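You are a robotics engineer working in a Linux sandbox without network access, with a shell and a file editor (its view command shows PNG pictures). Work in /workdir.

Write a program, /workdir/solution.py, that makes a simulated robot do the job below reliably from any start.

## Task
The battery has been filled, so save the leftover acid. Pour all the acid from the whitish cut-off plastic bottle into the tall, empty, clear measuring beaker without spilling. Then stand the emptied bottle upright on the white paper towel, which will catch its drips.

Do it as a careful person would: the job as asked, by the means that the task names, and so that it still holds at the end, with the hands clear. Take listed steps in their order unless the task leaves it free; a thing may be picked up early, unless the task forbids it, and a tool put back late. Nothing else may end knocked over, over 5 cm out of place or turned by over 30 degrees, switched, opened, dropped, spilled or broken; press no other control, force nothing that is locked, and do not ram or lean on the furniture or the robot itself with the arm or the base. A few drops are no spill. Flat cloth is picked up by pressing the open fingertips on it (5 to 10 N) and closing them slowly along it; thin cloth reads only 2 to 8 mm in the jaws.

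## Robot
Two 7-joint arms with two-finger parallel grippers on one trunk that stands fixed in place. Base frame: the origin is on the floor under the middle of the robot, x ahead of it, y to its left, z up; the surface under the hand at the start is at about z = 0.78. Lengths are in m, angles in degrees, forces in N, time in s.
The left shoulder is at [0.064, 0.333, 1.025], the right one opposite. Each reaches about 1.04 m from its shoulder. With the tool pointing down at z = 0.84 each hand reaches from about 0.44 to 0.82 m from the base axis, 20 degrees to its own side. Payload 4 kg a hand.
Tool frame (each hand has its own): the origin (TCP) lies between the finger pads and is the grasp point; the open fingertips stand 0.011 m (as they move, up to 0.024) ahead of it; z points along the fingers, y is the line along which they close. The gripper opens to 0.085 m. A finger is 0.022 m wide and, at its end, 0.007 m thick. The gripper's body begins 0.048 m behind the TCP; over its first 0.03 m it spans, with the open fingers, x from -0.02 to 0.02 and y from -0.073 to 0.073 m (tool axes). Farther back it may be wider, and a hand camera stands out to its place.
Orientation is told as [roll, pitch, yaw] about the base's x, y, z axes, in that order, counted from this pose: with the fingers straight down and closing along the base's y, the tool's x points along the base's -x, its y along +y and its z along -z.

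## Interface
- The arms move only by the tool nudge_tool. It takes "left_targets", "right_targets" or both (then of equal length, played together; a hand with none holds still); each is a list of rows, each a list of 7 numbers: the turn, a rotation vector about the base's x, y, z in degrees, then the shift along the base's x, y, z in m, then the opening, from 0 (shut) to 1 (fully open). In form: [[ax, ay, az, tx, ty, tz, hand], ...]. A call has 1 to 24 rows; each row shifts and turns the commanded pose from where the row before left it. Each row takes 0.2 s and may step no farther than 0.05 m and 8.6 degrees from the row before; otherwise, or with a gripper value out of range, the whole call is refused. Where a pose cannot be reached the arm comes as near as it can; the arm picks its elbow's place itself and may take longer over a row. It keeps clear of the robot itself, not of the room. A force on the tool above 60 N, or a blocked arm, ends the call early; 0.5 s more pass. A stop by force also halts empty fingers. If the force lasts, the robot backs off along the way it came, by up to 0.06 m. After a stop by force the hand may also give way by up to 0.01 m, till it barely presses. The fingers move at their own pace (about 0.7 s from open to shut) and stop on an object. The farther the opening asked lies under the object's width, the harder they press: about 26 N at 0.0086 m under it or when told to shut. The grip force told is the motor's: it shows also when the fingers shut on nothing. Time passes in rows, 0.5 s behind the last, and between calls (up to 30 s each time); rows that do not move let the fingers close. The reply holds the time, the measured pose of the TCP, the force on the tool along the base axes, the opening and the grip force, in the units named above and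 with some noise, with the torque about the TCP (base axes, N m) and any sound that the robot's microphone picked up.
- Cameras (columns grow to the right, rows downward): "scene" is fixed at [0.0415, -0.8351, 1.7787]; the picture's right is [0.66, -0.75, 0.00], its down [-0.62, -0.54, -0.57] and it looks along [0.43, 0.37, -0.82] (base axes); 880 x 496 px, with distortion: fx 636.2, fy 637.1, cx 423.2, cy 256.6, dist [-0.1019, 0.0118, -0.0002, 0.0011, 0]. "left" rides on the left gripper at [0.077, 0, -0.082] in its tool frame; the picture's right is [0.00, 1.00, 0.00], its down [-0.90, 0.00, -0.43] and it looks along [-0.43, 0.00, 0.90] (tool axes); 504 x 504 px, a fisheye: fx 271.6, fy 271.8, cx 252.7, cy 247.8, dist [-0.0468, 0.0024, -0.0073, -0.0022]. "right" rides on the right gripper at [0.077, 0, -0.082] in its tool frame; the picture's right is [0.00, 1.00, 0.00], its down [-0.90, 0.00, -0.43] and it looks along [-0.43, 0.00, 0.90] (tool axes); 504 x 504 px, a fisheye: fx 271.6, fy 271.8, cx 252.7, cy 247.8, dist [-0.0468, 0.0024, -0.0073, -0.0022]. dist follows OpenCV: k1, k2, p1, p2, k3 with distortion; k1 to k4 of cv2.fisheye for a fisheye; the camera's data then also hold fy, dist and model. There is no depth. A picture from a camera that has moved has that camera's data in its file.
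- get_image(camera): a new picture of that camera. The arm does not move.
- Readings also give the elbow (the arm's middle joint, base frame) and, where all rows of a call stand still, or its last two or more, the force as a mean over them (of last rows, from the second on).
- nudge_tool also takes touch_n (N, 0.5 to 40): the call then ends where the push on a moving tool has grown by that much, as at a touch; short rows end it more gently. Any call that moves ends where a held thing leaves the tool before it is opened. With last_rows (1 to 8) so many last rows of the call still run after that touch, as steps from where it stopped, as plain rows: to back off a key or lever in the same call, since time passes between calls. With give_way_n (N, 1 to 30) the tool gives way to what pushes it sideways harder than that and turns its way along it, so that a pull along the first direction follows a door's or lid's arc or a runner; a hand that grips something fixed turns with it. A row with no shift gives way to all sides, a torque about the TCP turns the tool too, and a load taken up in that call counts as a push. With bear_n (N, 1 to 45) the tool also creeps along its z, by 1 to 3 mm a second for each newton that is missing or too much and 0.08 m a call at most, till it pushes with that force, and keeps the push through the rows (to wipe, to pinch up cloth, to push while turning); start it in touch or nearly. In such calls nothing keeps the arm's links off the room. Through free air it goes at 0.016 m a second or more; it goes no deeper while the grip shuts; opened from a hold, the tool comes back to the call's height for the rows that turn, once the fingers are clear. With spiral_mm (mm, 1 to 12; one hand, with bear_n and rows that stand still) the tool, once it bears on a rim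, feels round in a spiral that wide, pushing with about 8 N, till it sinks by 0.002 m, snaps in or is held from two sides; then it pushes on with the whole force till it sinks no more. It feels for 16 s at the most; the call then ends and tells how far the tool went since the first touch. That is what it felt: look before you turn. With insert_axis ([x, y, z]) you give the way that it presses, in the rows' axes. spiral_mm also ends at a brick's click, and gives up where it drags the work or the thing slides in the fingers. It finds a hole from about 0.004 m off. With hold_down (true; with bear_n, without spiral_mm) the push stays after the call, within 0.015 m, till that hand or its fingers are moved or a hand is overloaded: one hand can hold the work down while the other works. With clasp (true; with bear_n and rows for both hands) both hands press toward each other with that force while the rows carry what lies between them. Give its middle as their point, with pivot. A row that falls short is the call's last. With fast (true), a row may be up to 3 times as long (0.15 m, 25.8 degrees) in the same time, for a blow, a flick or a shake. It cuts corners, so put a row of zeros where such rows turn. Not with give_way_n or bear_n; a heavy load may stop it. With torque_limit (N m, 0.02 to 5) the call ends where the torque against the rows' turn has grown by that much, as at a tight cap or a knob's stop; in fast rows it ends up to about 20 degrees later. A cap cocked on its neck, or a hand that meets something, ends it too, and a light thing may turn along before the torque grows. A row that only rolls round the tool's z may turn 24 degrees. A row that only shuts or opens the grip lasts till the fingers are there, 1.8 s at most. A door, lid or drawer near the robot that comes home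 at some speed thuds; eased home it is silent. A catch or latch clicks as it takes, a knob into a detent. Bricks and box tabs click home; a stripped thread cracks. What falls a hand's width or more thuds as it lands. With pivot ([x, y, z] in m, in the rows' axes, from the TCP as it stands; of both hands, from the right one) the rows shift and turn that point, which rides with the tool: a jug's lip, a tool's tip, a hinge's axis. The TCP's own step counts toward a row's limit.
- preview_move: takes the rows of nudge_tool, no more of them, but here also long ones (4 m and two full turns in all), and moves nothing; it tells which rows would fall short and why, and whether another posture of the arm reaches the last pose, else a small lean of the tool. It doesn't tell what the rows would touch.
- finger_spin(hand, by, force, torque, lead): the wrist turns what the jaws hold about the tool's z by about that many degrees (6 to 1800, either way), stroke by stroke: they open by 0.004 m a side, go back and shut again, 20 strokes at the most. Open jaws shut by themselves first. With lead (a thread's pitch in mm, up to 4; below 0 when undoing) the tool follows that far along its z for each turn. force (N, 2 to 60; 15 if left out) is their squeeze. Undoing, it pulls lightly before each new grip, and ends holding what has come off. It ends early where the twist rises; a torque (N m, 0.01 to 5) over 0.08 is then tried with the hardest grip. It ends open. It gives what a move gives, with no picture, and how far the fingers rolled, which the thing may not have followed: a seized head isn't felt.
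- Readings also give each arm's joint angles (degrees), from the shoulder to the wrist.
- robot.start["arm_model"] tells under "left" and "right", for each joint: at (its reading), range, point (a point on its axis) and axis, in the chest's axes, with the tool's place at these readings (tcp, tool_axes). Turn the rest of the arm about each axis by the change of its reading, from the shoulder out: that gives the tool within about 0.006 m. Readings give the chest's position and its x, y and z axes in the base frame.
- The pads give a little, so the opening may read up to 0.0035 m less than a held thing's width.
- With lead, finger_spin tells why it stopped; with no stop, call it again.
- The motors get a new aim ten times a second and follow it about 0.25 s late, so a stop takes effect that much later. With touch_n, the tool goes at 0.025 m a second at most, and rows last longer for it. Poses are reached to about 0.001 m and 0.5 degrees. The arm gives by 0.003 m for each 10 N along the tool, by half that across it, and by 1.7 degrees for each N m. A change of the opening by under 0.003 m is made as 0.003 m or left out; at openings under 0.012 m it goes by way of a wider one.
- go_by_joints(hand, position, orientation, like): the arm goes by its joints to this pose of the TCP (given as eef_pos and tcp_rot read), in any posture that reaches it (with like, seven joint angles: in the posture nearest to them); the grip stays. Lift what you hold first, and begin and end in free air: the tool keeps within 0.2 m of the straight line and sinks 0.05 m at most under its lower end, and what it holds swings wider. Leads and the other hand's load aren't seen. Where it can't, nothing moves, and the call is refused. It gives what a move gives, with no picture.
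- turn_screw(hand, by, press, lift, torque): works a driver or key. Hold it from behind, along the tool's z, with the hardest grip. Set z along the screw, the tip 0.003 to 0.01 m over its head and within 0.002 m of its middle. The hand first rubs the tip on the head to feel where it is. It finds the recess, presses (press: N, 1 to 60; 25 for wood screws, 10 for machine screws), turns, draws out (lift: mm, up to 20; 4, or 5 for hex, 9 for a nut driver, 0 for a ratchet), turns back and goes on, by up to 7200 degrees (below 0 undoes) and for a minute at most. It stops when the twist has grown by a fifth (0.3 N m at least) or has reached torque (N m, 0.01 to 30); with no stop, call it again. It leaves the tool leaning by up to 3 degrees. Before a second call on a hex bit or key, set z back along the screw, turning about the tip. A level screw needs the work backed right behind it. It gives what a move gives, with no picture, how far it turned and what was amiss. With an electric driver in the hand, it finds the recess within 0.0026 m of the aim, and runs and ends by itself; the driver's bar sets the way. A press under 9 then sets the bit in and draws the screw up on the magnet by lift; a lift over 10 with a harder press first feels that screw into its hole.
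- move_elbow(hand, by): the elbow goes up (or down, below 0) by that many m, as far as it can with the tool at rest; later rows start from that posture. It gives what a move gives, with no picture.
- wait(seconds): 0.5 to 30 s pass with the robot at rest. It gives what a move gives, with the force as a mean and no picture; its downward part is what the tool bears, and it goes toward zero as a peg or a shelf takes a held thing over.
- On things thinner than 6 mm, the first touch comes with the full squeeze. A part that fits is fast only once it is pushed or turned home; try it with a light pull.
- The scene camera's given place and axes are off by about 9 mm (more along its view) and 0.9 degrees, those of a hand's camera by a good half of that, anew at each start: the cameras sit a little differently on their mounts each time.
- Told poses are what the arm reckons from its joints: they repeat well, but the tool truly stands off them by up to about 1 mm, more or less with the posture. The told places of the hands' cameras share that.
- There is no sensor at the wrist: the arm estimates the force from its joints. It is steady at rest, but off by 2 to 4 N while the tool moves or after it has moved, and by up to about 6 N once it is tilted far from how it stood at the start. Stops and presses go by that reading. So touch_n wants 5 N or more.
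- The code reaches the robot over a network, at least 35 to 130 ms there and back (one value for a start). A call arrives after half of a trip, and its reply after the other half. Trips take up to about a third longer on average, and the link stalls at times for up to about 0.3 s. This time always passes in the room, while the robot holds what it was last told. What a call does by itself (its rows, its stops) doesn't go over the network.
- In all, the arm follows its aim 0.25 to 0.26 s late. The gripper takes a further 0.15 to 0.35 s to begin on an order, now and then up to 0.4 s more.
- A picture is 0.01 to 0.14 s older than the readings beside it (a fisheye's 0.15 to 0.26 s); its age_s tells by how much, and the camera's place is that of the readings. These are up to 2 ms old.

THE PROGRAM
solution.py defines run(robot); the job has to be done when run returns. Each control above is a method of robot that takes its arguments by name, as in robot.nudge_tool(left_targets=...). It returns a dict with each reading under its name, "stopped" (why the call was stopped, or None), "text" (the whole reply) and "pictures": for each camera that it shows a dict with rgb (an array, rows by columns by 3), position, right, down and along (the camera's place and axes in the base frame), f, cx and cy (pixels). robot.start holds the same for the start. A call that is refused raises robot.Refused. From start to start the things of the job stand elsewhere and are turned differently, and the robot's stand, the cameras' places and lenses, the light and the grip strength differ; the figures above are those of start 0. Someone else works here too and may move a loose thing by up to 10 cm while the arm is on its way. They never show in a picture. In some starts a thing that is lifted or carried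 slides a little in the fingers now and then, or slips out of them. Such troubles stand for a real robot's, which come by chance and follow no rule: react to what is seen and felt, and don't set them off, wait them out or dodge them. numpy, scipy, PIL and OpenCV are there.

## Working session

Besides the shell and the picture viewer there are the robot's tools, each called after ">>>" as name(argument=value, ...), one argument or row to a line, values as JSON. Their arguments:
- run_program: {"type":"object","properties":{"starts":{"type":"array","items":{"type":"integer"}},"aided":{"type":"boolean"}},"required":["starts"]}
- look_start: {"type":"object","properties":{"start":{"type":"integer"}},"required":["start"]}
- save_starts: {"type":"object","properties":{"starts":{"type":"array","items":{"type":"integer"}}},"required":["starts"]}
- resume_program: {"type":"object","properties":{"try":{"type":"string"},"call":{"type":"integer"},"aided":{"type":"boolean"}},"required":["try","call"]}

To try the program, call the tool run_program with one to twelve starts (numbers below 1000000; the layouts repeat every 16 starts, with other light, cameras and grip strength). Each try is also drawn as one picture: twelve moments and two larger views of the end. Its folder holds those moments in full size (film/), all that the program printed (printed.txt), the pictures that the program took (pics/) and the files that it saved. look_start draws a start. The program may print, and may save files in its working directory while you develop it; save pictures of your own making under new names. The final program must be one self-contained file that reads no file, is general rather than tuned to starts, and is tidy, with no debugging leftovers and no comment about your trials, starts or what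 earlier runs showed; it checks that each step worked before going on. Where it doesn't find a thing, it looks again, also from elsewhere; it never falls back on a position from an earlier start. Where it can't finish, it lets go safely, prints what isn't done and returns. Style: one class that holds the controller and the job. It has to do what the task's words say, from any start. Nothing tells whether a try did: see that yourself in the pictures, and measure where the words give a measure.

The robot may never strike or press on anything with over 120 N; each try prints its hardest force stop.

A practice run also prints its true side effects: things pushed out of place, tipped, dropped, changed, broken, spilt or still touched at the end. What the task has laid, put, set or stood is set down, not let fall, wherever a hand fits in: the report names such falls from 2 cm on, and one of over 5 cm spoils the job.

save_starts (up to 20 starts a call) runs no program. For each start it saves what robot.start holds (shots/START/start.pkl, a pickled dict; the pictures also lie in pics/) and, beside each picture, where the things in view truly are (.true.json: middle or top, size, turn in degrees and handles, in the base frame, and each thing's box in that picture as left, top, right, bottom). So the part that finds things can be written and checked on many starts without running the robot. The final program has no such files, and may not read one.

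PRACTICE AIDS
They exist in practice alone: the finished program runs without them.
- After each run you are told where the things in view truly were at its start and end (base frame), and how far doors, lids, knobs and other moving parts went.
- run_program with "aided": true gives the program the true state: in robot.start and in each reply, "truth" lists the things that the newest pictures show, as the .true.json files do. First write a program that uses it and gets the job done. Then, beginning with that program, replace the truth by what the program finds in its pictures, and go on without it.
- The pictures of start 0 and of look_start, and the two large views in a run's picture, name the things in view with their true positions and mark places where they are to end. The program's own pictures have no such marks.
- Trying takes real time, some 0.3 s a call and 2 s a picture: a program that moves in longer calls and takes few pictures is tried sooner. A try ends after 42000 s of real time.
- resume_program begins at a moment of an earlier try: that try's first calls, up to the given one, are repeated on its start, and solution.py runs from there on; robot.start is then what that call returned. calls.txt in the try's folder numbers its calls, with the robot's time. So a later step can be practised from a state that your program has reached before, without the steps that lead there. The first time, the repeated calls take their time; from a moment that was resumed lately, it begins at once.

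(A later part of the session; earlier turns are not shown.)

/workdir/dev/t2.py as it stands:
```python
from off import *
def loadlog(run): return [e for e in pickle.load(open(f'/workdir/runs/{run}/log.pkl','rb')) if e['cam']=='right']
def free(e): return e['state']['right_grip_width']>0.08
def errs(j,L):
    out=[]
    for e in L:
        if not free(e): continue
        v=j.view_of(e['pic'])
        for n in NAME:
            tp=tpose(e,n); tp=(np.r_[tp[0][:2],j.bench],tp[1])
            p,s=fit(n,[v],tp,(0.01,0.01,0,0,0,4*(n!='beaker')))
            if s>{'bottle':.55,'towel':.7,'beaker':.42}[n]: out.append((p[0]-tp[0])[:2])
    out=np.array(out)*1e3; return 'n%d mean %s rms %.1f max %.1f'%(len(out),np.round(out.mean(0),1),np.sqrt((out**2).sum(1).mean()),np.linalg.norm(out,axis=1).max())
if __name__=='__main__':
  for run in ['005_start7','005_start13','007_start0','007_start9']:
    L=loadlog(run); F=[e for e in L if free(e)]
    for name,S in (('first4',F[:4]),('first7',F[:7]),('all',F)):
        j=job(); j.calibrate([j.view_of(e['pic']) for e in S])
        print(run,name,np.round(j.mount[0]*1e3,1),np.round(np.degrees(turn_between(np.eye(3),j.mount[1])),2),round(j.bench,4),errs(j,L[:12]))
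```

>>> run_program(
  starts=[17,26,9,21],
  aided=true,
)

```text
start 17: the program ran to its end; ended at 118 s after 64 calls; force stops 0; side effects: none; picture: runs/011_start17/film.png
truly, at the start (base frame, m): cut-off plastic bottle middle [0.441, -0.401, 0.843], turned -80.0 degrees; tall measuring beaker middle [0.405, -0.596, 0.84], turned -117.0 degrees; white paper towel middle [0.38, -0.08, 0.781], its own corners [[0.318, -0.015, 0.783], [0.318, -0.145, 0.784], [0.442, -0.145, 0.78], [0.442, -0.016, 0.782]], 100% lying open; white business card middle [0.568, -0.143, 0.78], turned 0.0 degrees; blue and yellow business card middle [0.568, -0.199, 0.78], turned 0.0 degrees
truly, at the end (base frame, m): cut-off plastic bottle middle [0.377, -0.081, 0.843], turned -49.0 degrees; tall measuring beaker middle [0.405, -0.596, 0.84], turned -117.0 degrees; white paper towel middle [0.38, -0.08, 0.781], its own corners [[0.318, -0.015, 0.783], [0.318, -0.145, 0.784], [0.442, -0.145, 0.78], [0.442, -0.016, 0.782]], 100% lying open; voltmeter clip middle [0.622, -0.62, 0.785], turned 5.0 degrees; voltmeter clip jaw middle [0.621, -0.63, 0.785], turned to -0.0 degrees (shut 0.0, open 27.0); red test probe middle [0.639, -0.673, 0.788], turned -8.0 degrees; black meter lead middle [0.551, -0.772, 0.783]; tarnished steel ruler middle [0.618, -0.45, 0.781], turned -91.0 degrees; wallet flap middle [0.636, 0.372, 0.795], turned to -0.0 degrees (shut 0.0, open 178.0); black wallet middle [0.636, 0.372, 0.788], turned -115.0 degrees; voltmeter dial middle [0.652, -0.76, 0.815], turned to 0.0 degrees (shut 0.0, open 55.0); red probe lead middle [0.553, -0.83, 0.782]; red flux brush middle [0.651, 0.496, 0.793], turned -37.0 degrees; red flux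 brush middle [0.66, 0.523, 0.793], turned -36.0 degrees; needle voltmeter middle [0.678, -0.76, 0.797], turned -90.0 degrees; yellow glue tube middle [0.733, 0.346, 0.789], turned -105.0 degrees
truly, parts that move: wallet flap turns from 0 (shut) to 178 (open) degrees: -0 at the start, -0 to -0 on the way, -0 at the end; voltmeter clip jaw turns from 0 (shut) to 27 (open) degrees: -0 at the start, -0 to -0 on the way, -0 at the end; voltmeter dial turns from 0 (shut) to 55 (open) degrees: 0 at the start, 0 to 0 on the way, 0 at the end; wide syringe plunger slides from 0 (shut) to 42 (open) mm: -0 at the start, -0 to -0 on the way, -0 at the end; tweezers arm turns from 0 (shut) to 5 (open) degrees: -0 at the start, -0 to -0 on the way, -0 at the end
cal [-0.9  5.   5.8] 0.7814 [3 bot 0.78/0.32  e1] [3 tow 0.66/0.52  e4] [3 bea 0.67/0.14  e1] plan True [4 bot 0.88/0.44 d1 e0] [4 bea 0.64/0.16 d2 e2] [5 bot 0.78/0.28 d0 e0] [6 bot 0.69/0.48 d0 e1] <7 SLID 0.76 [ 4.1 -3. ] -0.7> plan [-98, 1] [9 bea 0.64/0.22 d1 e1] [10 bea 0.63/0.21 d0 e1] stream False plan [-50, 0] <18 SLID 0.63 [-3.1 16. ] -4.4> <20 SLID 0.61 [-2.1  6.5] -1.0> [22 tow 0.50/0.51 d5 e2] down z0.8256   MOVED 111.0 cut-off p [0.378, -0.082, 0.861] [0.377, -0.081, 0.843] -50.0 -49.0
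[23 bot 0.61/0.32 d4 e2] [23 tow 0.85/0.44 d2 e1] Done: the acid is in the beaker and the bottle stands on the towel.
t 111.0

start 26: the program ran to its end; ended at 147 s after 84 calls; force stops 0; side effects: none; picture: runs/011_start26/film.png
truly, at the start (base frame, m): cut-off plastic bottle middle [0.395, -0.37, 0.843], turned -24.0 degrees; tall measuring beaker middle [0.377, -0.574, 0.84], turned 156.0 degrees; white paper towel middle [0.38, -0.13, 0.781], its own corners [[0.318, -0.065, 0.783], [0.318, -0.195, 0.784], [0.442, -0.195, 0.78], [0.442, -0.066, 0.782]], 100% lying open; white business card middle [0.568, -0.193, 0.78], turned 0.0 degrees; blue T-handle wrench middle [0.664, -0.117, 0.786], turned -114.0 degrees; open motorcycle battery middle [0.711, -0.153, 0.824], turned -91.0 degrees; blue and yellow business card middle [0.568, -0.249, 0.78], turned 0.0 degrees
truly, at the end (base frame, m): cut-off plastic bottle middle [0.379, -0.129, 0.843], turned -70.0 degrees; tall measuring beaker middle [0.377, -0.574, 0.84], turned 156.0 degrees; white paper towel middle [0.38, -0.13, 0.781], its own corners [[0.318, -0.065, 0.783], [0.318, -0.195, 0.784], [0.442, -0.195, 0.78], [0.442, -0.066, 0.782]], 100% lying open; tarnished steel ruler middle [0.618, -0.5, 0.781], turned -91.0 degrees; wallet flap middle [0.636, 0.322, 0.795], turned to -0.0 degrees (shut 0.0, open 178.0); voltmeter clip middle [0.622, -0.67, 0.785], turned 5.0 degrees; voltmeter clip jaw middle [0.621, -0.68, 0.785], turned to -0.0 degrees (shut 0.0, open 27.0); black wallet middle [0.636, 0.322, 0.788], turned -115.0 degrees; red flux brush middle [0.651, 0.446, 0.793], turned -37.0 degrees; red flux brush middle [0.66, 0.473, 0.793], turned -36.0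 degrees; red test probe middle [0.639, -0.723, 0.788], turned -8.0 degrees; black meter lead middle [0.551, -0.822, 0.783]; dark green tea tin middle [0.794, 0.441, 0.868], turned -90.0 degrees; white glue tube cap middle [0.727, 0.267, 0.795], turned -105.0 degrees; bright steel ruler middle [0.698, -0.481, 0.78], turned 172.0 degrees; wide syringe plunger middle [0.7, -0.459, 0.788], slid to -0.0 (shut 0.0, open 0.042)
truly, parts that move: wallet flap turns from 0 (shut) to 178 (open) degrees: -0 at the start, -0 to -0 on the way, -0 at the end; voltmeter clip jaw turns from 0 (shut) to 27 (open) degrees: -0 at the start, -0 to -0 on the way, -0 at the end; wide syringe plunger slides from 0 (shut) to 42 (open) mm: -0 at the start, -0 to -0 on the way, -0 at the end; tweezers arm turns from 0 (shut) to 5 (open) degrees: -0 at the start, -0 to -0 on the way, -0 at the end
cal [2.7 2.4 1.3] 0.7796 [3 bot 0.84/0.30  e1] [3 tow 0.84/0.47  e2] [3 bea 0.65/0.14  e1] plan [-23, -85, 0.0] [4 bot 0.84/0.30 d1 e0] [4 bea 0.67/0.23 d1 e2] [5 bot 0.78/0.32 d1 e0] down z0.8836 [8 bot 0.84/0.38 d1 e0] plan True [9 bot 0.88/0.42 d1 e1] [9 bea 0.62/0.22 d2 e1] [10 bot 0.78/0.37 d1 e1] [11 bot 0.73/0.32 d1 e0] plan [-98, 1] [14 bea 0.61/0.22 d1 e2] [15 bea 0.63/0.23 d1 e2] <19 SLID 0.65 [3.8 1.4] -4.3> <22 SLID 0.58 [1.  2.5] -2.0> stream False stream False plan [-70, 0] [28 tow 0.64/0.38 d1 e1] down z0.8422   MOVED 141.7 cut-off p [0.38, -0.13, 0.859] [0.379, -0.129, 0.843] -70.0 -70.0
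[29 bot 0.67/0.30 d0 e2] [29 tow 0.77/0.44 d0 e1] Done: the acid is in the beaker and the bottle stands on the towel.
t 141.7

start 9: the program ran to its end; ended at 325 s after 142 calls; force stops 0; side effects: acid jug tipped; acid jug was dropped, not set down; picture: runs/011_start9/film.png
truly, at the start (base frame, m): cut-off plastic bottle middle [0.519, -0.337, 0.843], turned 140.0 degrees; tall measuring beaker middle [0.518, -0.596, 0.84], turned 18.0 degrees; white paper towel middle [0.43, -0.13, 0.781], its own corners [[0.368, -0.065, 0.783], [0.368, -0.195, 0.784], [0.492, -0.195, 0.78], [0.492, -0.066, 0.782]], 100% lying open; white business card middle [0.618, -0.192, 0.78], turned 1.0 degrees; tarnished steel ruler middle [0.668, -0.5, 0.781], turned -91.0 degrees
truly, at the end (base frame, m): cut-off plastic bottle middle [0.48, -0.353, 0.827], turned 172.0 degrees; tall measuring beaker middle [0.518, -0.596, 0.84], turned 18.0 degrees; white paper towel middle [0.43, -0.13, 0.781], its own corners [[0.368, -0.065, 0.783], [0.368, -0.195, 0.784], [0.492, -0.195, 0.78], [0.492, -0.066, 0.782]], 100% lying open; tarnished steel ruler middle [0.668, -0.5, 0.781], turned -91.0 degrees; voltmeter clip middle [0.672, -0.67, 0.785], turned 5.0 degrees; voltmeter clip jaw middle [0.671, -0.68, 0.785], turned to -0.0 degrees (shut 0.0, open 27.0); red test probe middle [0.689, -0.723, 0.788], turned -8.0 degrees; bright steel ruler middle [0.748, -0.481, 0.78], turned 172.0 degrees; wide syringe plunger middle [0.751, -0.459, 0.788], slid to -0.0 (shut 0.0, open 0.042); black meter lead middle [0.601, -0.822, 0.783]; voltmeter dial middle [0.702, -0.81, 0.815], turned to 0.0 degrees (shut 0.0, open 55.0); wide syringe middle [0.783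, -0.461, 0.787], turned -4.0 degrees; wallet flap middle [0.686, 0.322, 0.795], turned to -0.0 degrees (shut 0.0, open 178.0); black wallet middle [0.686, 0.322, 0.788], turned -115.0 degrees; chrome tweezers middle [0.803, -0.486, 0.785], turned 0.0 degrees; tweezers arm middle [0.808, -0.492, 0.785], turned to -0.0 degrees (shut 0.0, open 5.0)
truly, parts that move: wallet flap turns from 0 (shut) to 178 (open) degrees: -0 at the start, -0 to -0 on the way, -0 at the end; voltmeter clip jaw turns from 0 (shut) to 27 (open) degrees: -0 at the start, -0 to -0 on the way, -0 at the end; wide syringe plunger slides from 0 (shut) to 42 (open) mm: -0 at the start, -0 to -0 on the way, -0 at the end; tweezers arm turns from 0 (shut) to 5 (open) degrees: -0 at the start, -0 to -0 on the way, -0 at the end; voltmeter dial turns from 0 (shut) to 55 (open) degrees: 0 at the start, 0 to 0 on the way, 0 at the end
cal [ 4.2 -3.8  4.8] 0.7795 [3 bot 0.65/0.28  e3] [3 tow 0.91/0.45  e7] [3 bea 0.55/0.17  e4] plan [-40, -85, 0.0] [4 bot 0.85/0.38 d2 e2] [4 bea 0.47/0.23 d5 e2] [5 bot 0.73/0.37 d0 e2] <6 SLID 0.79 [-1.7 -4.6] -0.1> down z0.8872   MOVED 49.8 cut-off p [0.52, -0.339, 0.853] [0.52, -0.339, 0.843] 95.0 95.0
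[8 bot 0.71/0.34 d2 e1] plan True [9 bot 0.87/0.37 d1 e2] [9 bea 0.46/0.21 d7 e8] [10 bot 0.76/0.38 d2 e1] [11 bot 0.65/0.36 d1 e1] plan [-98, 1] [14 bea 0.53/0.26 d2 e6] <15 SLID 0.84 [3.5 1.1] -3.5> [15 bea 0.49/0.25 d3 e8] <22 SLID 0.52 [1.1 3.1] -2.5> stream False stream False plan [-70, 0] Starting over: the bottle has left the fingers
  MOVED 136.6 cut-off p [0.522, -0.561, 0.982] [0.48, -0.353, 0.827] -100.0 172.0
[26 bot 0.00/0.30 LOST e42] [26 tow 0.91/0.46 d0 e7] [26 bea 0.44/0.17 d6 e4] [26 bot 0.00/0.42 LOST e42] [27 bot 0.00/0.26 LOST e42] [27 bot 0.00/0.35 LOST e42] [28 bot 0.00/0.21 LOST e42] [28 bot 0.00/0.39 LOST e42] [29 bot 0.00/0.29 LOST e42] [29 bot 0.00/0.46 LOST e42] Starting over: can't find the bottle
[32 bot 0.00/0.30 LOST e42] [32 tow 0.91/0.45 d0 e7] [32 bea 0.44/0.16 d0 e4] [32 bot 0.00/0.41 LOST e42] [33 bot 0.00/0.24 LOST e42] [33 bot 0.00/0.34 LOST e42] [34 bot 0.00/0.21 LOST e42] [34 bot 0.00/0.38 LOST e42] [35 bot 0.00/0.29 LOST e42] [35 bot 0.00/0.45 LOST e42] Starting over: can't find the bottle
[38 bot 0.00/0.31 LOST e42] [38 tow 0.91/0.46 d0 e7] [38 bea 0.43/0.18 d0 e4] [38 bot 0.00/0.41 LOST e42] [39 bot 0.00/0.26 LOST e42] [39 bot 0.00/0.35 LOST e42] [40 bot 0.00/0.21 LOST e42] [40 bot 0.00/0.41 LOST e42] [41 bot 0.00/0.29 LOST e42] [41 bot 0.00/0.45 LOST e42] Starting over: can't find the bottle
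[44 bot 0.00/0.30 LOST e42] [44 tow 0.91/0.46 d0 e7] [44 bea 0.43/0.16 d0 e4] [44 bot 0.00/0.42 LOST e42] [45 bot 0.00/0.25 LOST e42] [45 bot 0.00/0.34 LOST e42] [46 bot 0.00/0.20 LOST e42] [46 bot 0.00/0.39 LOST e42] [47 bot 0.00/0.32 LOST e42] [47 bot 0.00/0.45 LOST e42] Starting over: can't find the bottle
[50 bot 0.00/0.30 LOST e42] [50 tow 0.87/0.46 d1 e8] [50 bea 0.43/0.18 d1 e3] [50 bot 0.00/0.43 LOST e42] [51 bot 0.00/0.24 LOST e42] [51 bot 0.00/0.35 LOST e42] [52 bot 0.00/0.21 LOST e42] [52 bot 0.00/0.40 LOST e42] [53 bot 0.00/0.31 LOST e42] [53 bot 0.00/0.45 LOST e42] Starting over: can't find the bottle
Not done: the bottle is not standing on the towel.
t 320.6

start 21: the program ran to its end; ended at 289 s after 124 calls; force stops 0; side effects: acid jug tipped; picture: runs/011_start21/film.png
truly, at the start (base frame, m): cut-off plastic bottle middle [0.362, -0.454, 0.843], turned 74.0 degrees; tall measuring beaker middle [0.33, -0.628, 0.84], turned -21.0 degrees; white paper towel middle [0.38, -0.18, 0.781], its own corners [[0.318, -0.115, 0.783], [0.318, -0.245, 0.784], [0.442, -0.245, 0.78], [0.442, -0.116, 0.782]], 100% lying open
truly, at the end (base frame, m): cut-off plastic bottle middle [0.391, -0.495, 0.827], turned 20.0 degrees; tall measuring beaker middle [0.33, -0.628, 0.84], turned -21.0 degrees; white paper towel middle [0.38, -0.18, 0.781], its own corners [[0.318, -0.115, 0.783], [0.318, -0.245, 0.784], [0.442, -0.245, 0.78], [0.442, -0.116, 0.782]], 100% lying open; red flux brush middle [0.651, 0.396, 0.793], turned -37.0 degrees; wallet flap middle [0.636, 0.272, 0.795], turned to -0.0 degrees (shut 0.0, open 178.0); red flux brush middle [0.66, 0.423, 0.793], turned -36.0 degrees; black wallet middle [0.636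, 0.272, 0.788], turned -115.0 degrees; tarnished steel ruler middle [0.618, -0.55, 0.781], turned -91.0 degrees; voltmeter clip middle [0.622, -0.72, 0.785], turned 5.0 degrees; dark green tea tin middle [0.794, 0.391, 0.868], turned -90.0 degrees; voltmeter clip jaw middle [0.621, -0.73, 0.785], turned to -0.0 degrees (shut 0.0, open 27.0)
truly, parts that move: wallet flap turns from 0 (shut) to 178 (open) degrees: -0 at the start, -0 to -0 on the way, -0 at the end; voltmeter clip jaw turns from 0 (shut) to 27 (open) degrees: -0 at the start, -0 to -0 on the way, -0 at the end; wide syringe plunger slides from 0 (shut) to 42 (open) mm: -0 at the start, -0 to -0 on the way, -0 at the end; tweezers arm turns from 0 (shut) to 5 (open) degrees: -0 at the start, -0 to -0 on the way, -0 at the end; voltmeter dial turns from 0 (shut) to 55 (open) degrees: 0 at the start, 0 to 0 on the way, 0 at the end
cal [-4.1  2.2 -7.5] 0.7787 [3 bot 0.87/0.36  e0] [3 tow 0.74/0.48  e4] [3 bea 0.61/0.17  e0] plan True [4 bot 0.89/0.44 d1 e1] [4 bea 0.64/0.24 d1 e1] [5 bot 0.79/0.48 d0 e1] [6 bot 0.75/0.34 d1 e1] <8 SLID 0.78 [  2.5 -15.4] -1.0> plan [-106, 1] [9 bea 0.55/0.21 d0 e0] [10 bea 0.65/0.30 d2 e1] <17 SLID 0.60 [1.7 0.5] -2.2> stream False stream False plan [-70, 0] Starting over: the bottle has left the fingers
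  MOVED 102.5 cut-off p [0.34, -0.59, 0.979] [0.391, -0.495, 0.827] -107.0 20.0
[21 bot 0.00/0.32 LOST e49] [21 tow 0.73/0.48 d0 e4] [21 bea 0.39/0.17 d4 e2] [21 bot 0.00/0.43 LOST e49] [22 bot 0.00/0.29 LOST e49] [22 bot 0.00/0.45 LOST e49] [23 bot 0.00/0.24 LOST e49] [23 bot 0.00/0.53 LOST e49] [24 bot 0.00/0.27 LOST e49] [24 bot 0.00/0.46 LOST e49] Starting over: can't find the bottle
[27 bot 0.00/0.33 LOST e49] [27 tow 0.73/0.48 d0 e4] [27 bea 0.41/0.18 d0 e2] [27 bot 0.00/0.45 LOST e49] [28 bot 0.00/0.28 LOST e49] [28 bot 0.00/0.44 LOST e49] [29 bot 0.00/0.21 LOST e49] [29 bot 0.00/0.52 LOST e49] [30 bot 0.00/0.27 LOST e49] [30 bot 0.00/0.45 LOST e49] Starting over: can't find the bottle
[33 bot 0.00/0.33 LOST e49] [33 tow 0.73/0.48 d0 e4] [33 bea 0.40/0.17 d0 e2] [33 bot 0.00/0.44 LOST e49] [34 bot 0.00/0.26 LOST e49] [34 bot 0.00/0.46 LOST e49] [35 bot 0.00/0.21 LOST e49] [35 bot 0.00/0.52 LOST e49] [36 bot 0.00/0.27 LOST e49] [36 bot 0.00/0.46 LOST e49] Starting over: can't find the bottle
[39 bot 0.00/0.32 LOST e49] [39 tow 0.72/0.48 d0 e4] [39 bea 0.39/0.18 d1 e2] [39 bot 0.00/0.45 LOST e49] [40 bot 0.00/0.30 LOST e49] [40 bot 0.00/0.46 LOST e49] [41 bot 0.00/0.21 LOST e49] [41 bot 0.00/0.53 LOST e49] [42 bot 0.00/0.27 LOST e49] [42 bot 0.00/0.46 LOST e49] Starting over: can't find the bottle
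[45 bot 0.00/0.32 LOST e49] [45 tow 0.70/0.48 d0 e5] [45 bea 0.39/0.18 d0 e2] [45 bot 0.00/0.43 LOST e49] [46 bot 0.00/0.26 LOST e49] [46 bot 0.00/0.45 LOST e49] [47 bot 0.00/0.21 LOST e49] [47 bot 0.00/0.52 LOST e49] [48 bot 0.00/0.27 LOST e49] [48 bot 0.00/0.47 LOST e49] Starting over: can't find the bottle
Not done: the bottle is not standing on the towel.
t 284.6
```

```bash
cd /workdir/dev; for r in 011_start9 011_start21; do echo $r; awk '$2>95 && $2<135' ../runs/$r/calls.txt | tr '\n' ';' | cut -c1-900; echo; ls ../runs/$r/film; done; python3 - <<'E'
from t2 import *
import glob
for r in sorted(glob.glob('/workdir/runs/011_*/log.pkl')):
    r=r.split('/')[-2]; L=loadlog(r)
    print(r,' '.join('%d@%.0f:%.0f/%.1f'%(i,e['state']['time_s'],e['state']['right_finger_force'],e['state']['right_grip_width']*1e3) for i,e in enumerate(L) if not free(e)))
E
```

```text
011_start9
54 95.1 s nudge_tool;55 95.2 s get_image;56 99.0 s nudge_tool;57 99.1 s get_image;58 102.8 s nudge_tool;59 106.4 s wait;60 106.5 s get_image;61 108.4 s nudge_tool;62 112.1 s wait;63 112.2 s get_image;64 117.3 s nudge_tool;65 122.1 s nudge_tool;66 122.4 s preview_move;67 125.5 s nudge_tool;68 126.7 s nudge_tool;69 129.1 s nudge_tool;70 131.1 s nudge_tool;

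00_0s.png
01_22s.png
02_40s.png
03_58s.png
04_76s.png
05_99s.png
06_129s.png
07_164s.png
08_202s.png
09_240s.png
10_286s.png
11_325s.png
011_start21
51 95.5 s nudge_tool;52 97.5 s nudge_tool;53 101.1 s go_by_joints;54 102.5 s nudge_tool;55 102.6 s get_image;56 105.4 s nudge_tool;57 105.5 s get_image;58 108.0 s nudge_tool;59 108.1 s get_image;60 117.5 s nudge_tool;61 117.5 s get_image;62 123.8 s nudge_tool;63 123.9 s get_image;64 130.4 s nudge_tool;65 130.5 s get_image;

00_0s.png
01_20s.png
02_36s.png
03_59s.png
04_79s.png
05_96s.png
06_117s.png
07_139s.png
08_177s.png
09_217s.png
10_257s.png
11_289s.png
011_start17 7@35:34/66.7 8@37:34/66.7 9@42:34/66.7 10@45:34/66.7 11@49:34/66.7 12@53:35/66.7 13@56:35/66.7 14@60:34/66.7 15@64:33/66.7 16@68:39/66.7 17@76:39/66.7 18@90:37/66.0 19@94:37/66.0 20@96:36/66.0 21@99:36/66.0 22@101:36/66.0
011_start21 7@34:20/68.0 8@36:20/68.4 9@41:20/68.4 10@44:20/68.4 11@47:20/68.4 12@51:20/68.0 13@55:20/68.0 14@59:20/68.4 15@63:19/68.4 16@66:19/68.4 17@74:19/68.4 18@80:19/68.4
011_start26 6@38:21/69.0 7@43:20/69.0 12@64:16/68.3 13@66:17/68.3 14@71:17/68.3 15@74:20/67.9 16@78:20/67.9 17@82:20/67.9 18@85:20/67.9 19@89:19/67.5 20@95:19/67.5 21@98:19/67.9 22@106:19/67.5 23@111:18/67.5 24@125:19/67.5 25@126:19/67.5 26@128:19/67.5 27@130:19/67.5 28@132:19/67.5
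011_start9 6@38:36/68.0 7@43:35/68.0 12@66:33/67.0 13@68:39/66.2 14@73:39/66.2 15@76:39/66.2 16@80:39/66.2 17@84:39/66.2 18@87:39/66.2 19@91:39/66.2 20@95:38/66.2 21@99:37/66.2 22@106:37/66.2 23@112:37/66.2
```

View /workdir/runs/011_start21/film.png

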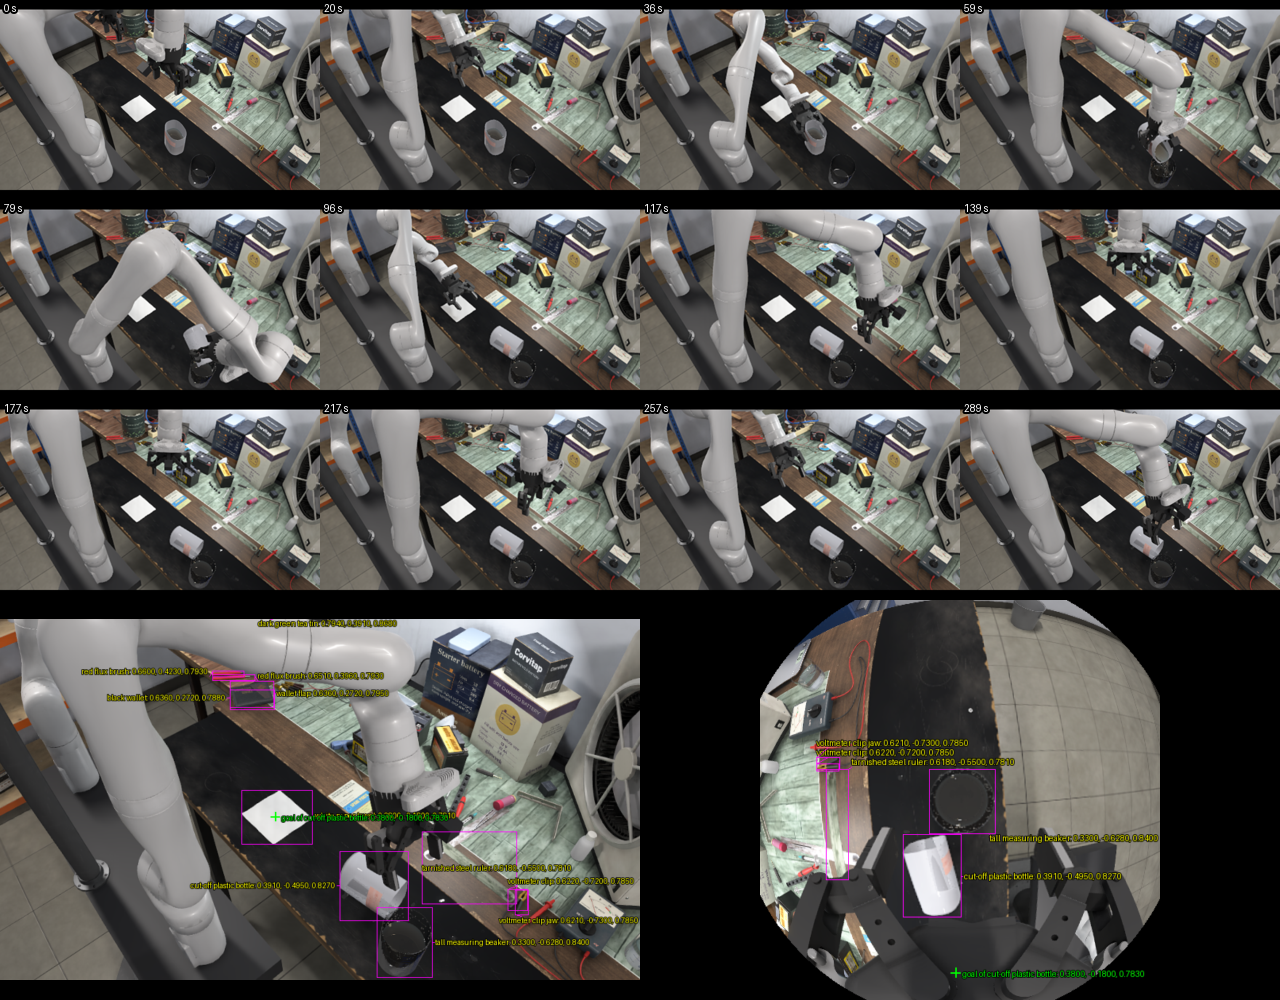

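```bash
cd /workdir/dev; wc -l main.py tail.py; sed -n 1,420p main.py
```

```text
  905 main.py
   49 tail.py
  954 total
"""Pour the leftover acid into the tall beaker, then stand the emptied bottle on the paper towel.

The right arm does the job and its hand camera does all the looking. A pose is a pair (position, rotation
matrix) in the base frame. A thing's own frame stands in the middle of its foot with z up; the bottle's x
runs along its long side, toward the end that it is poured over. Angles are in degrees.
"""
import itertools
from types import SimpleNamespace

import cv2
import numpy as np
from scipy.optimize import least_squares
from scipy.spatial.transform import Rotation

UP = np.array([0.0, 0.0, 1.0])
FINGERS_DOWN = np.diag([-1.0, 1.0, -1.0])
FULLY_OPEN = 0.085
WRIST = 0.31

# Outlines are (half length, half width, squareness). "still" is the edge score that confirms a thing
# where it is expected, "found" the score that it needs anywhere else.
THINGS = {
    "bottle": SimpleNamespace(top=(0.0487, 0.0357, 3), foot=(0.0475, 0.035, 3), height=0.124, turn_step=6,
                              still=0.44, found=0.55),
    "towel": SimpleNamespace(top=(0.062, 0.065, 30), foot=None, height=0.002, turn_step=4,
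                             still=0.45, found=0.55),
    "beaker": SimpleNamespace(top=(0.0435, 0.0435, 2), foot=(0.0405, 0.0405, 2), height=0.12, turn_step=180,
                              still=0.24, found=0.33),
}
LIP = np.array([0.049, 0.0, 0.125])
BEAKER_RADIUS = 0.044
HELD_WIDTH = (0.063, 0.073)
CARRY_HEIGHT = 0.015
FIRST_TILT, LAST_TILT = 34, 108

# Places of the tool over the bench (x, y, height, heading, dip); the first three are always used.
VIEWPOINTS = [(0.40, -0.36, 0.34, -135, 90), (0.42, -0.55, 0.32, -80, 80), (0.38, -0.30, 0.28, -95, 52),
              (0.42, -0.66, 0.28, -90, 65), (0.52, -0.42, 0.28, -90, 65), (0.40, -0.15, 0.28, -80, 65)]
HOME_POSTURE = [0, 8, 0, 85, 0, 87, -135]

# Balls (x, y, z, radius) in the tool frame that enclose the open fingers, the hand, its camera and the wrist.
HAND_BALLS = np.array([[0, y, z, r] for side in (-1, 1)
                       for y, z, r in ((0.046 * side, 0, 0.013), (0.052 * side, -0.03, 0.015),
                                       (0.05 * side, -0.065, 0.027))]
                      + [[0.077, 0, -0.09, 0.03]] + [[0, 0, -z, 0.055] for z in (0.11, 0.17, 0.24, WRIST)])
# The right half of what the hand covers in its own camera's picture, in focal lengths from the middle.
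HAND_IN_PICTURE = np.array([(0, 0.7), (0.27, 0.7), (0.41, 0.5), (0.33, 0.32), (0.33, 0.15), (0.46, 0.15),
                            (0.62, 0.38), (1, 0.45), (1, 1), (0, 1)])

# Edges of an open finger's pad in the tool frame: the light strip along its top, then its face's bottom and tip.
PAD_EDGES = np.array([[(0.0103, 0.0447, -0.0262), (0.0103, 0.0447, 0.009)],
                      [(0.0103, 0.0497, -0.0262), (0.0103, 0.0497, 0.009)],
                      [(0.0103, 0.0447, -0.0262), (0.0103, 0.0497, -0.0262)],
                      [(0.0103, 0.0447, 0.009), (0.0103, 0.0497, 0.009)],
                      [(-0.0117, 0.0426, -0.0262), (-0.0117, 0.0426, 0.009)],
                      [(-0.0097, 0.0426, 0.009), (0.0083, 0.0426, 0.009)]])


class Trouble(Exception):
    """A step has not worked."""


def turn(vector):
    return Rotation.from_rotvec(vector).as_matrix()


def turn_between(first, second):
    return Rotation.from_matrix(second @ first.T).as_rotvec()


def leaning(heading, tilt=0):
    """Axes of a thing that faces the heading and is tipped forward by the tilt."""
    return Rotation.from_euler("yz", [tilt, heading], degrees=True).as_matrix()


def level(heading):
    return leaning(heading)[:, 0]


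def aimed(heading, dip):
    """Axes of the tool pointing along the heading and down by the dip, jaws level and camera on top."""
    return leaning(heading, dip) @ np.array([[0.0, 0, 1], [0, -1, 0], [1, 0, 0]])


def heading_of(axes):
    """Heading of a thing's long side, told toward the robot's right."""
    return np.degrees(np.arctan2(axes[1, 0], axes[0, 0])) % 180 - 180


def compose(outer, inner):
    return outer[0] + outer[1] @ inner[0], outer[1] @ inner[1]


def invert(pose):
    return -pose[1].T @ pose[0], pose[1].T


def between(first, second, share):
    return first[0] + share * (second[0] - first[0]), turn(share * turn_between(first[1], second[1])) @ first[1]


def apart(first, second):
    """Distance and angle between two poses."""
    return np.linalg.norm(second[0] - first[0]), np.degrees(np.linalg.norm(turn_between(first[1], second[1])))


def outline(shape, count, height=0.0):
    half_length, half_width, squareness = shape
    angle = (np.arange(count) + 0.5) * 2 * np.pi / count
    cos, sin = np.cos(angle), np.sin(angle)
    radius = (np.abs(cos / half_length) ** squareness + np.abs(sin / half_width) ** squareness) ** (-1 / squareness)
    return np.column_stack([radius * cos, radius * sin, np.full(count, height)])


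def tangents(loop):
    return np.roll(loop, -1, 0) - np.roll(loop, 1, 0)


def line(begin, end, count):
    return begin + np.outer((np.arange(count) + 0.5) / count, end - begin), np.tile(end - begin, (count, 1))


def visible_edges(name, eye):
    """Points on the edges that a thing, or the pair of pads, shows to an eye in its own frame, and their directions."""
    if name == "pads":
        parts = [line(*ends, 2 + int(220 * np.linalg.norm(ends[1] - ends[0])))
                 for side in (-1, 1) for ends in PAD_EDGES * (1, side, 1)]
    else:
        thing = THINGS[name]
        top = outline(thing.top, 64, thing.height)
        parts = [(top, tangents(top))]
        if thing.foot:
            foot = outline(thing.foot, 64, 0.003)
            facing = (np.cross(tangents(foot), top - foot) * (eye - foot)).sum(1) > 0
            shown = (facing | (name == "beaker")) & (np.arange(64) % 2 == 0)
            parts.append((foot[shown], tangents(foot)[shown]))
            for i in np.flatnonzero(facing != np.roll(facing, 1)):
                low, high = (foot[i] + foot[i - 1]) / 2, (top[i] + top[i - 1]) / 2
                aside = np.linalg.norm((eye - high)[:2]) / np.linalg.norm(eye - high)
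                parts.append(line(low, high, 1 + int(13 * aside)))
    points, directions = (np.vstack(column) for column in zip(*parts))
    return points, directions / np.linalg.norm(directions, axis=1)[:, None]


def project(view, points):
    local = (points - view.origin) @ view.axes
    radius = np.hypot(local[..., 0], local[..., 1]) + 1e-12
    angle = np.minimum(np.arctan2(radius, local[..., 2]), 1.25)
    scale = angle * np.polyval(np.r_[view.dist[::-1], 1], angle ** 2) / radius
    return local[..., :2] * scale[..., None] * view.focal + view.centre


def sample(picture, pixels):
    return cv2.remap(picture, pixels.astype(np.float32), None, cv2.INTER_LINEAR)


def edge_field(gray, seen, blur=1.0):
    """Direction of the edges as a doubled angle: size about 1 on any clear edge, however faint, 0 elsewhere."""
    gray = cv2.GaussianBlur(gray, (0, 0), 0.7)
    gx, gy = cv2.Sobel(gray, -1, 1, 0), cv2.Sobel(gray, -1, 0, 1)
    tensor = cv2.GaussianBlur(np.dstack([gx * gx + gy * gy, gy * gy - gx * gx, -2 * gx * gy]), (0, 0), blur)
    energy = tensor[..., 0]
    grain = 2 * np.percentile(energy[seen > 0.5], 25) + 0.006 if seen.max() > 0.5 else 1.0
    weight = seen / (0.65 * energy + 0.35 * cv2.dilate(energy, np.ones((5, 5))) + grain)
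    return (tensor[..., 1:] * weight[..., None]).astype(np.float32)


def edge_support(view, points, directions):
    """For each row of points: the summed agreement with the picture's edges, and how many are in sight."""
    pixels = project(view, points)
    step = project(view, points + 0.002 * directions) - pixels
    angle = 2 * np.arctan2(step[..., 1], step[..., 0])
    field = sample(view.edges, pixels)
    return (field[..., 0] * np.cos(angle) + field[..., 1] * np.sin(angle)).sum(1), sample(view.seen, pixels).sum(1)


def altered(view, **changes):
    return SimpleNamespace(**{**vars(view), **changes})


def close_up(view, blur=4.0):
    """The view with coarser edges and nothing left out, for what is right before the lens."""
    return altered(view, seen=view.lens, edges=edge_field(view.gray, view.lens, blur))


def fit(name, views, pose, span, steps=9):
    """Best pose of a thing within the span (shifts, then turns, in its own frame), and its edge score."""
    span, middle = np.array(span, float), THINGS[name].height / 2 * UP if name in THINGS else np.zeros(3)
    for _ in range(4):
        grid = np.stack(np.meshgrid(*[np.linspace(-s, s, steps if s else 1) for s in span]), -1).reshape(-1, 6)
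        rotations = pose[1] @ turn(np.radians(grid[:, 3:]))
        positions = pose[0] + (grid[:, :3] + middle) @ pose[1].T - rotations @ middle
        support, in_sight, count = 0, 0, 0
        for view in views:
            points, directions = visible_edges(name, pose[1].T @ (view.origin - pose[0]))
            turned = rotations.transpose(0, 2, 1)
            agreed, seen = edge_support(view, positions[:, None] + points @ turned, directions @ turned)
            support, in_sight, count = support + agreed, in_sight + seen, count + len(points)
        scores = support / np.maximum(in_sight, 0.6 * count)
        best = scores.argmax()
        pose, span, steps = (positions[best], rotations[best]), span * 2.6 / (steps - 1), 7
    return pose, scores[best]


def features(view):
    """Rays (camera frame) and descriptors of the corners in a picture."""
    gray = np.clip(view.gray * 15.8, 0, 255).astype(np.uint8)
    sift = cv2.SIFT_create(contrastThreshold=0.02, enable_precise_upscale=True)
    corners, descriptors = sift.detectAndCompute(gray, view.seen.astype(np.uint8))
    matrix = np.array([[view.focal[0], 0, view.centre[0]], [0, view.focal[1], view.centre[1]], [0, 0, 1]])
    flat = cv2.fisheye.undistortPoints(np.array([[c.pt] for c in corners]), matrix, view.dist).reshape(-1, 2)
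    rays = np.column_stack([flat, np.ones(len(flat))])
    return rays / np.linalg.norm(rays, axis=1)[:, None], np.sqrt(descriptors / descriptors.sum(1, keepdims=True))


def ray_miss(first, second, first_rays, second_rays):
    """By how many pixels pairs of rays from two views miss each other."""
    baseline = second.origin - first.origin
    a, b = first_rays @ first.axes.T, second_rays @ second.axes.T
    across_a, across_b = np.cross(baseline, a), np.cross(baseline, b)
    return (across_a * b).sum(1) / np.sqrt((across_a ** 2 + across_b ** 2).sum(1)) * first.focal[0]


def shared_corners(views):
    """For each two views, the rays of the corners that both show."""
    pairs = []
    for (a, (a_rays, a_marks)), (b, (b_rays, b_marks)) in itertools.combinations([(v, features(v)) for v in views], 2):
        if np.linalg.norm(a.origin - b.origin) < 0.04:
            continue
        distance = np.sqrt(np.maximum(2 - 2 * a_marks @ b_marks.T, 0))
        partner, nearest = distance.argmin(1), np.sort(distance, axis=1)
        mutual = distance.argmin(0)[partner] == np.arange(len(partner))
        rides_along = np.linalg.norm(a_rays - b_rays[partner], axis=1) < 0.015
        plausible = np.abs(ray_miss(a, b, a_rays, b_rays[partner])) < 10
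        good = mutual & (nearest[:, 0] < 0.82 * nearest[:, 1]) & plausible & ~rides_along
        pairs.append((a, b, a_rays[good], b_rays[partner[good]]))
    return pairs


class AcidSaver:
    def __init__(self, robot):
        self.robot = robot
        self.state = robot.start
        self.opening = {"left": 1.0, "right": 1.0}
        self.mount = np.zeros(3), np.eye(3)  # the hand camera's true pose in its told frame
        self.bench = 0.78
        self.clear_strip = None  # the x between which the bench is taken to be there and clear
        self.where = {}  # the things' poses as last seen standing
        self.held = self.taken = None  # the bottle's pose in the tool frame, now and when it was grasped
        self.way_back = []  # the bottle's poses that lead away from the beaker
        self.emptied = False

        model = robot.start["arm_model"]["right"]
        chest, chest_axes = np.array(robot.start["chest position"]), np.array(robot.start["chest axes"])
        axes = np.array(model["axis"]) @ chest_axes
        self.arm = SimpleNamespace(
            at=np.radians(model["at"]), limits=np.radians(model["range"]),
            points=np.array(model["point"]) @ chest_axes + chest, axes=axes / np.linalg.norm(axes, axis=1)[:, None],
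            tool=(np.array(model["tcp"]) @ chest_axes + chest, (np.array(model["tool_axes"]) @ chest_axes).T))

    # ---- Moving

    def tool(self, hand="right"):
        rotation = Rotation.from_euler("xyz", self.state[hand + "_tcp_rot"], degrees=True).as_matrix()
        return np.array(self.state[hand + "_eef_pos"]), rotation @ FINGERS_DOWN

    def rows(self, poses, hand="right"):
        poses = [self.tool(hand)] + list(poses)
        return [np.r_[np.degrees(turn_between(a[1], b[1])), b[0] - a[0], self.opening[hand]].tolist()
                for a, b in zip(poses, poses[1:])]

    def send(self, poses, hand="right", **options):
        self.state = self.robot.nudge_tool(**{hand + "_targets": self.rows(poses, hand)}, **options)
        if self.held is not None and not self.gripping():
            raise Trouble("the bottle has left the fingers")
        if self.state["stopped"] and "touch_n" not in options:
            raise Trouble(self.state["stopped"])

    def glide(self, way, speed=0.18, rate=35, hand="right"):
        """Move through the poses with gentle starts and stops, and check that the last one is reached."""
        way = [self.tool(hand)] + list(way)
        times = np.cumsum([0] + [max(*np.divide(apart(a, b), (speed, rate)), 1e-3) for a, b in zip(way, way[1:])])
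        cuts = np.linspace(0, times[-1], int(np.ceil(times[-1] / 4)) + 1)
        for begin, end in zip(cuts, cuts[1:]):
            count = int(np.ceil((end - begin) / 0.2)) + 2
            pace = np.minimum(3, np.minimum(np.arange(count) + 1, count - np.arange(count)))
            marks = np.interp(begin + (end - begin) * np.cumsum(pace) / pace.sum(), times, np.arange(len(way)))
            legs = np.minimum(marks.astype(int), len(way) - 2)
            poses = [between(way[leg], way[leg + 1], mark - leg) for leg, mark in zip(legs, marks)]
            self.send(poses + poses[-1:], hand)
        distance, angle = apart(self.tool(hand), way[-1])
        if hand == "right" and (distance > 0.005 or angle > 2):
            raise Trouble("the arm has not reached its aim")

    def lower_to_touch(self, depth):
        """Feel straight down by at most the depth; tell how far the tool went."""
        position, rotation = self.tool()
        drops = np.linspace(0, depth, min(24, int(depth / 0.002) + 2))[1:]
        self.send([(position - drop * UP, rotation) for drop in drops], touch_n=7)
        return position[2] - self.tool()[0][2]

    def set_jaws(self, width, rows=1):
        self.opening["right"] = min(1.0, width / FULLY_OPEN)
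        self.send([self.tool()] * rows)

    def gripping(self):
        return HELD_WIDTH[0] < self.state["right_grip_width"] < HELD_WIDTH[1]

    def jaw_heading(self):
        """The heading of a bottle that stands between the jaws."""
        across = self.tool()[1][:, 1]
        return np.degrees(np.arctan2(across[0], -across[1]))

    def holding_at(self, bottle):
        """The tool pose that puts the held bottle in the given pose."""
        return compose(bottle, invert(self.held))

    def carry(self, way, speed=0.07, rate=14):
        self.glide([self.holding_at(bottle) for bottle in way], speed, rate)

    def viewpoint(self, index):
        x, y, height, heading, dip = VIEWPOINTS[index]
        return np.array([x, y, self.bench + height]), aimed(heading, dip)

    def park_left_arm(self):
        position, rotation = self.tool("left")
        shoulder = np.array(self.state["chest position"]) + [0.064, 0.333, 0]
        bearing = np.arctan2(position[1] - shoulder[1], position[0] - shoulder[0])
        self.glide([(shoulder + [0.44, 0.03, 0.14], turn(-bearing * UP) @ rotation)], 0.22, 38, "left")

    def go_home(self):
        """Go high over the bench, into the posture from which the side grasp and the pour are in reach."""
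        position, rotation = self.viewpoint(0)
        orientation = Rotation.from_matrix(rotation @ FINGERS_DOWN).as_euler("xyz", degrees=True)
        try:
            self.state = self.robot.go_by_joints(hand="right", position=position.tolist(),
                                                 orientation=orientation.tolist(), like=HOME_POSTURE)
        except self.robot.Refused as refusal:
            print("Keeping the arm's posture:", refusal)
        self.glide([(position, rotation)])

    # ---- Planning

    def chain(self, joints):
        """The tool's pose and the joints' points and axes at the given joint angles (radians)."""
        link, points, axes = (np.zeros(3), np.eye(3)), [], []
        turns = turn(self.arm.axes * (joints - self.arm.at)[:, None])
        for point, axis, rotation in zip(self.arm.points, self.arm.axes, turns):
            points.append(link[0] + link[1] @ point)
            axes.append(link[1] @ axis)
            link = compose(link, (point - rotation @ point, rotation))
        return compose(link, self.arm.tool), np.array(points), np.array(axes)

    def steps_along(self, way):
        way = [self.tool()] + list(way)
        for a, b in zip(way, way[1:]):
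            count = 1 + int(max(np.divide(apart(a, b), (0.03, 7))))
            yield from (between(a, b, (i + 1) / count) for i in range(count))

    def joint_room(self, way):
        """The least distance of any joint from its end along the way; negative where it can't be followed."""
        joints, room = np.radians(self.state["right_joint angles"]), np.inf
        for position, rotation in self.steps_along(way):
            for _ in range(3):
                tool, points, axes = self.chain(joints)
                error = np.r_[position - tool[0], 0.3 * turn_between(tool[1], rotation)]
                jacobian = np.vstack([np.cross(axes, tool[0] - points).T, 0.3 * axes.T])
                joints = joints + jacobian.T @ np.linalg.solve(jacobian @ jacobian.T + 1e-4 * np.eye(6), error)
            if np.linalg.norm(error) > 0.003:
                return -np.inf
            room = min(room, (joints - self.arm.limits[:, 0]).min(), (self.arm.limits[:, 1] - joints).min())
        return np.degrees(room)

    def clearance(self, way):
        """The least gap between the beaker and the hand, with what it holds, along the way."""
        balls = HAND_BALLS
        if self.held is not None:
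            shell = np.vstack([outline(THINGS["bottle"].top, 16, z) for z in np.linspace(0, LIP[2], 5)])
            balls = np.vstack([balls, np.column_stack([shell @ self.held[1].T + self.held[0], np.zeros(len(shell))])])
        centres = np.array([position + balls[:, :3] @ rotation.T for position, rotation in self.steps_along(way)])
        offset = centres - self.where["beaker"][0]
        beside = np.maximum(np.hypot(offset[..., 0], offset[..., 1]) - BEAKER_RADIUS, 0)
        above = np.maximum(offset[..., 2] - THINGS["beaker"].height, 0)
        return (np.hypot(beside, above) - balls[:, 3]).min()

    def overhang(self, way):
        """How far the low wrist gets toward the things at the back, or the held bottle toward the bench's edge."""
        near, far = self.clear_strip
        wrists = [position - WRIST * rotation[:, 2] for position, rotation in way]
        return max([0] + [wrist[0] - far for wrist in wrists if wrist[2] < self.bench + 0.25]
                   + [near - position[0] for position, _ in way if self.held is not None])

    def choose(self, plans):
        """The choice of the best plan that the arm can follow, or None.

        A plan is (choice, cost, way that must clear the beaker, way that follows it).
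        """
        ranked = []
        for choice, cost, way, onward in plans:
            gap = self.clearance(way)
            if gap < 0.006:
                continue
            way = way + onward
            merit = min(self.joint_room(way), 15) + 400 * min(gap - 0.03, 0) - 300 * self.overhang(way) - cost
            ranked.append((merit, choice, way))
        for merit, choice, way in sorted(ranked, key=lambda entry: -entry[0])[:12]:
            if merit > -60 and "would fall short" not in self.robot.preview_move(right_targets=self.rows(way))["text"]:
                return choice
        return None

    # ---- Seeing

    def view_of(self, picture):
        gray = np.sqrt(np.asarray(picture["rgb"], np.float32).mean(2) + 4)
        focal, centre = np.array([picture["f"], picture["fy"]]), np.array([picture["cx"], picture["cy"]])
        rows, columns = np.indices(gray.shape)
        lens = (np.hypot(columns - centre[0], rows - centre[1]) < 0.965 * focal[0]).astype(np.float32)
        hand = [(HAND_IN_PICTURE * (side, 1) * focal + centre).astype(np.int32) for side in (-1, 1)]
        seen = cv2.fillPoly(lens.copy(), hand, 0)
        axes = Rotation.from_matrix(np.column_stack([picture["right"], picture["down"], picture["along"]]))
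```

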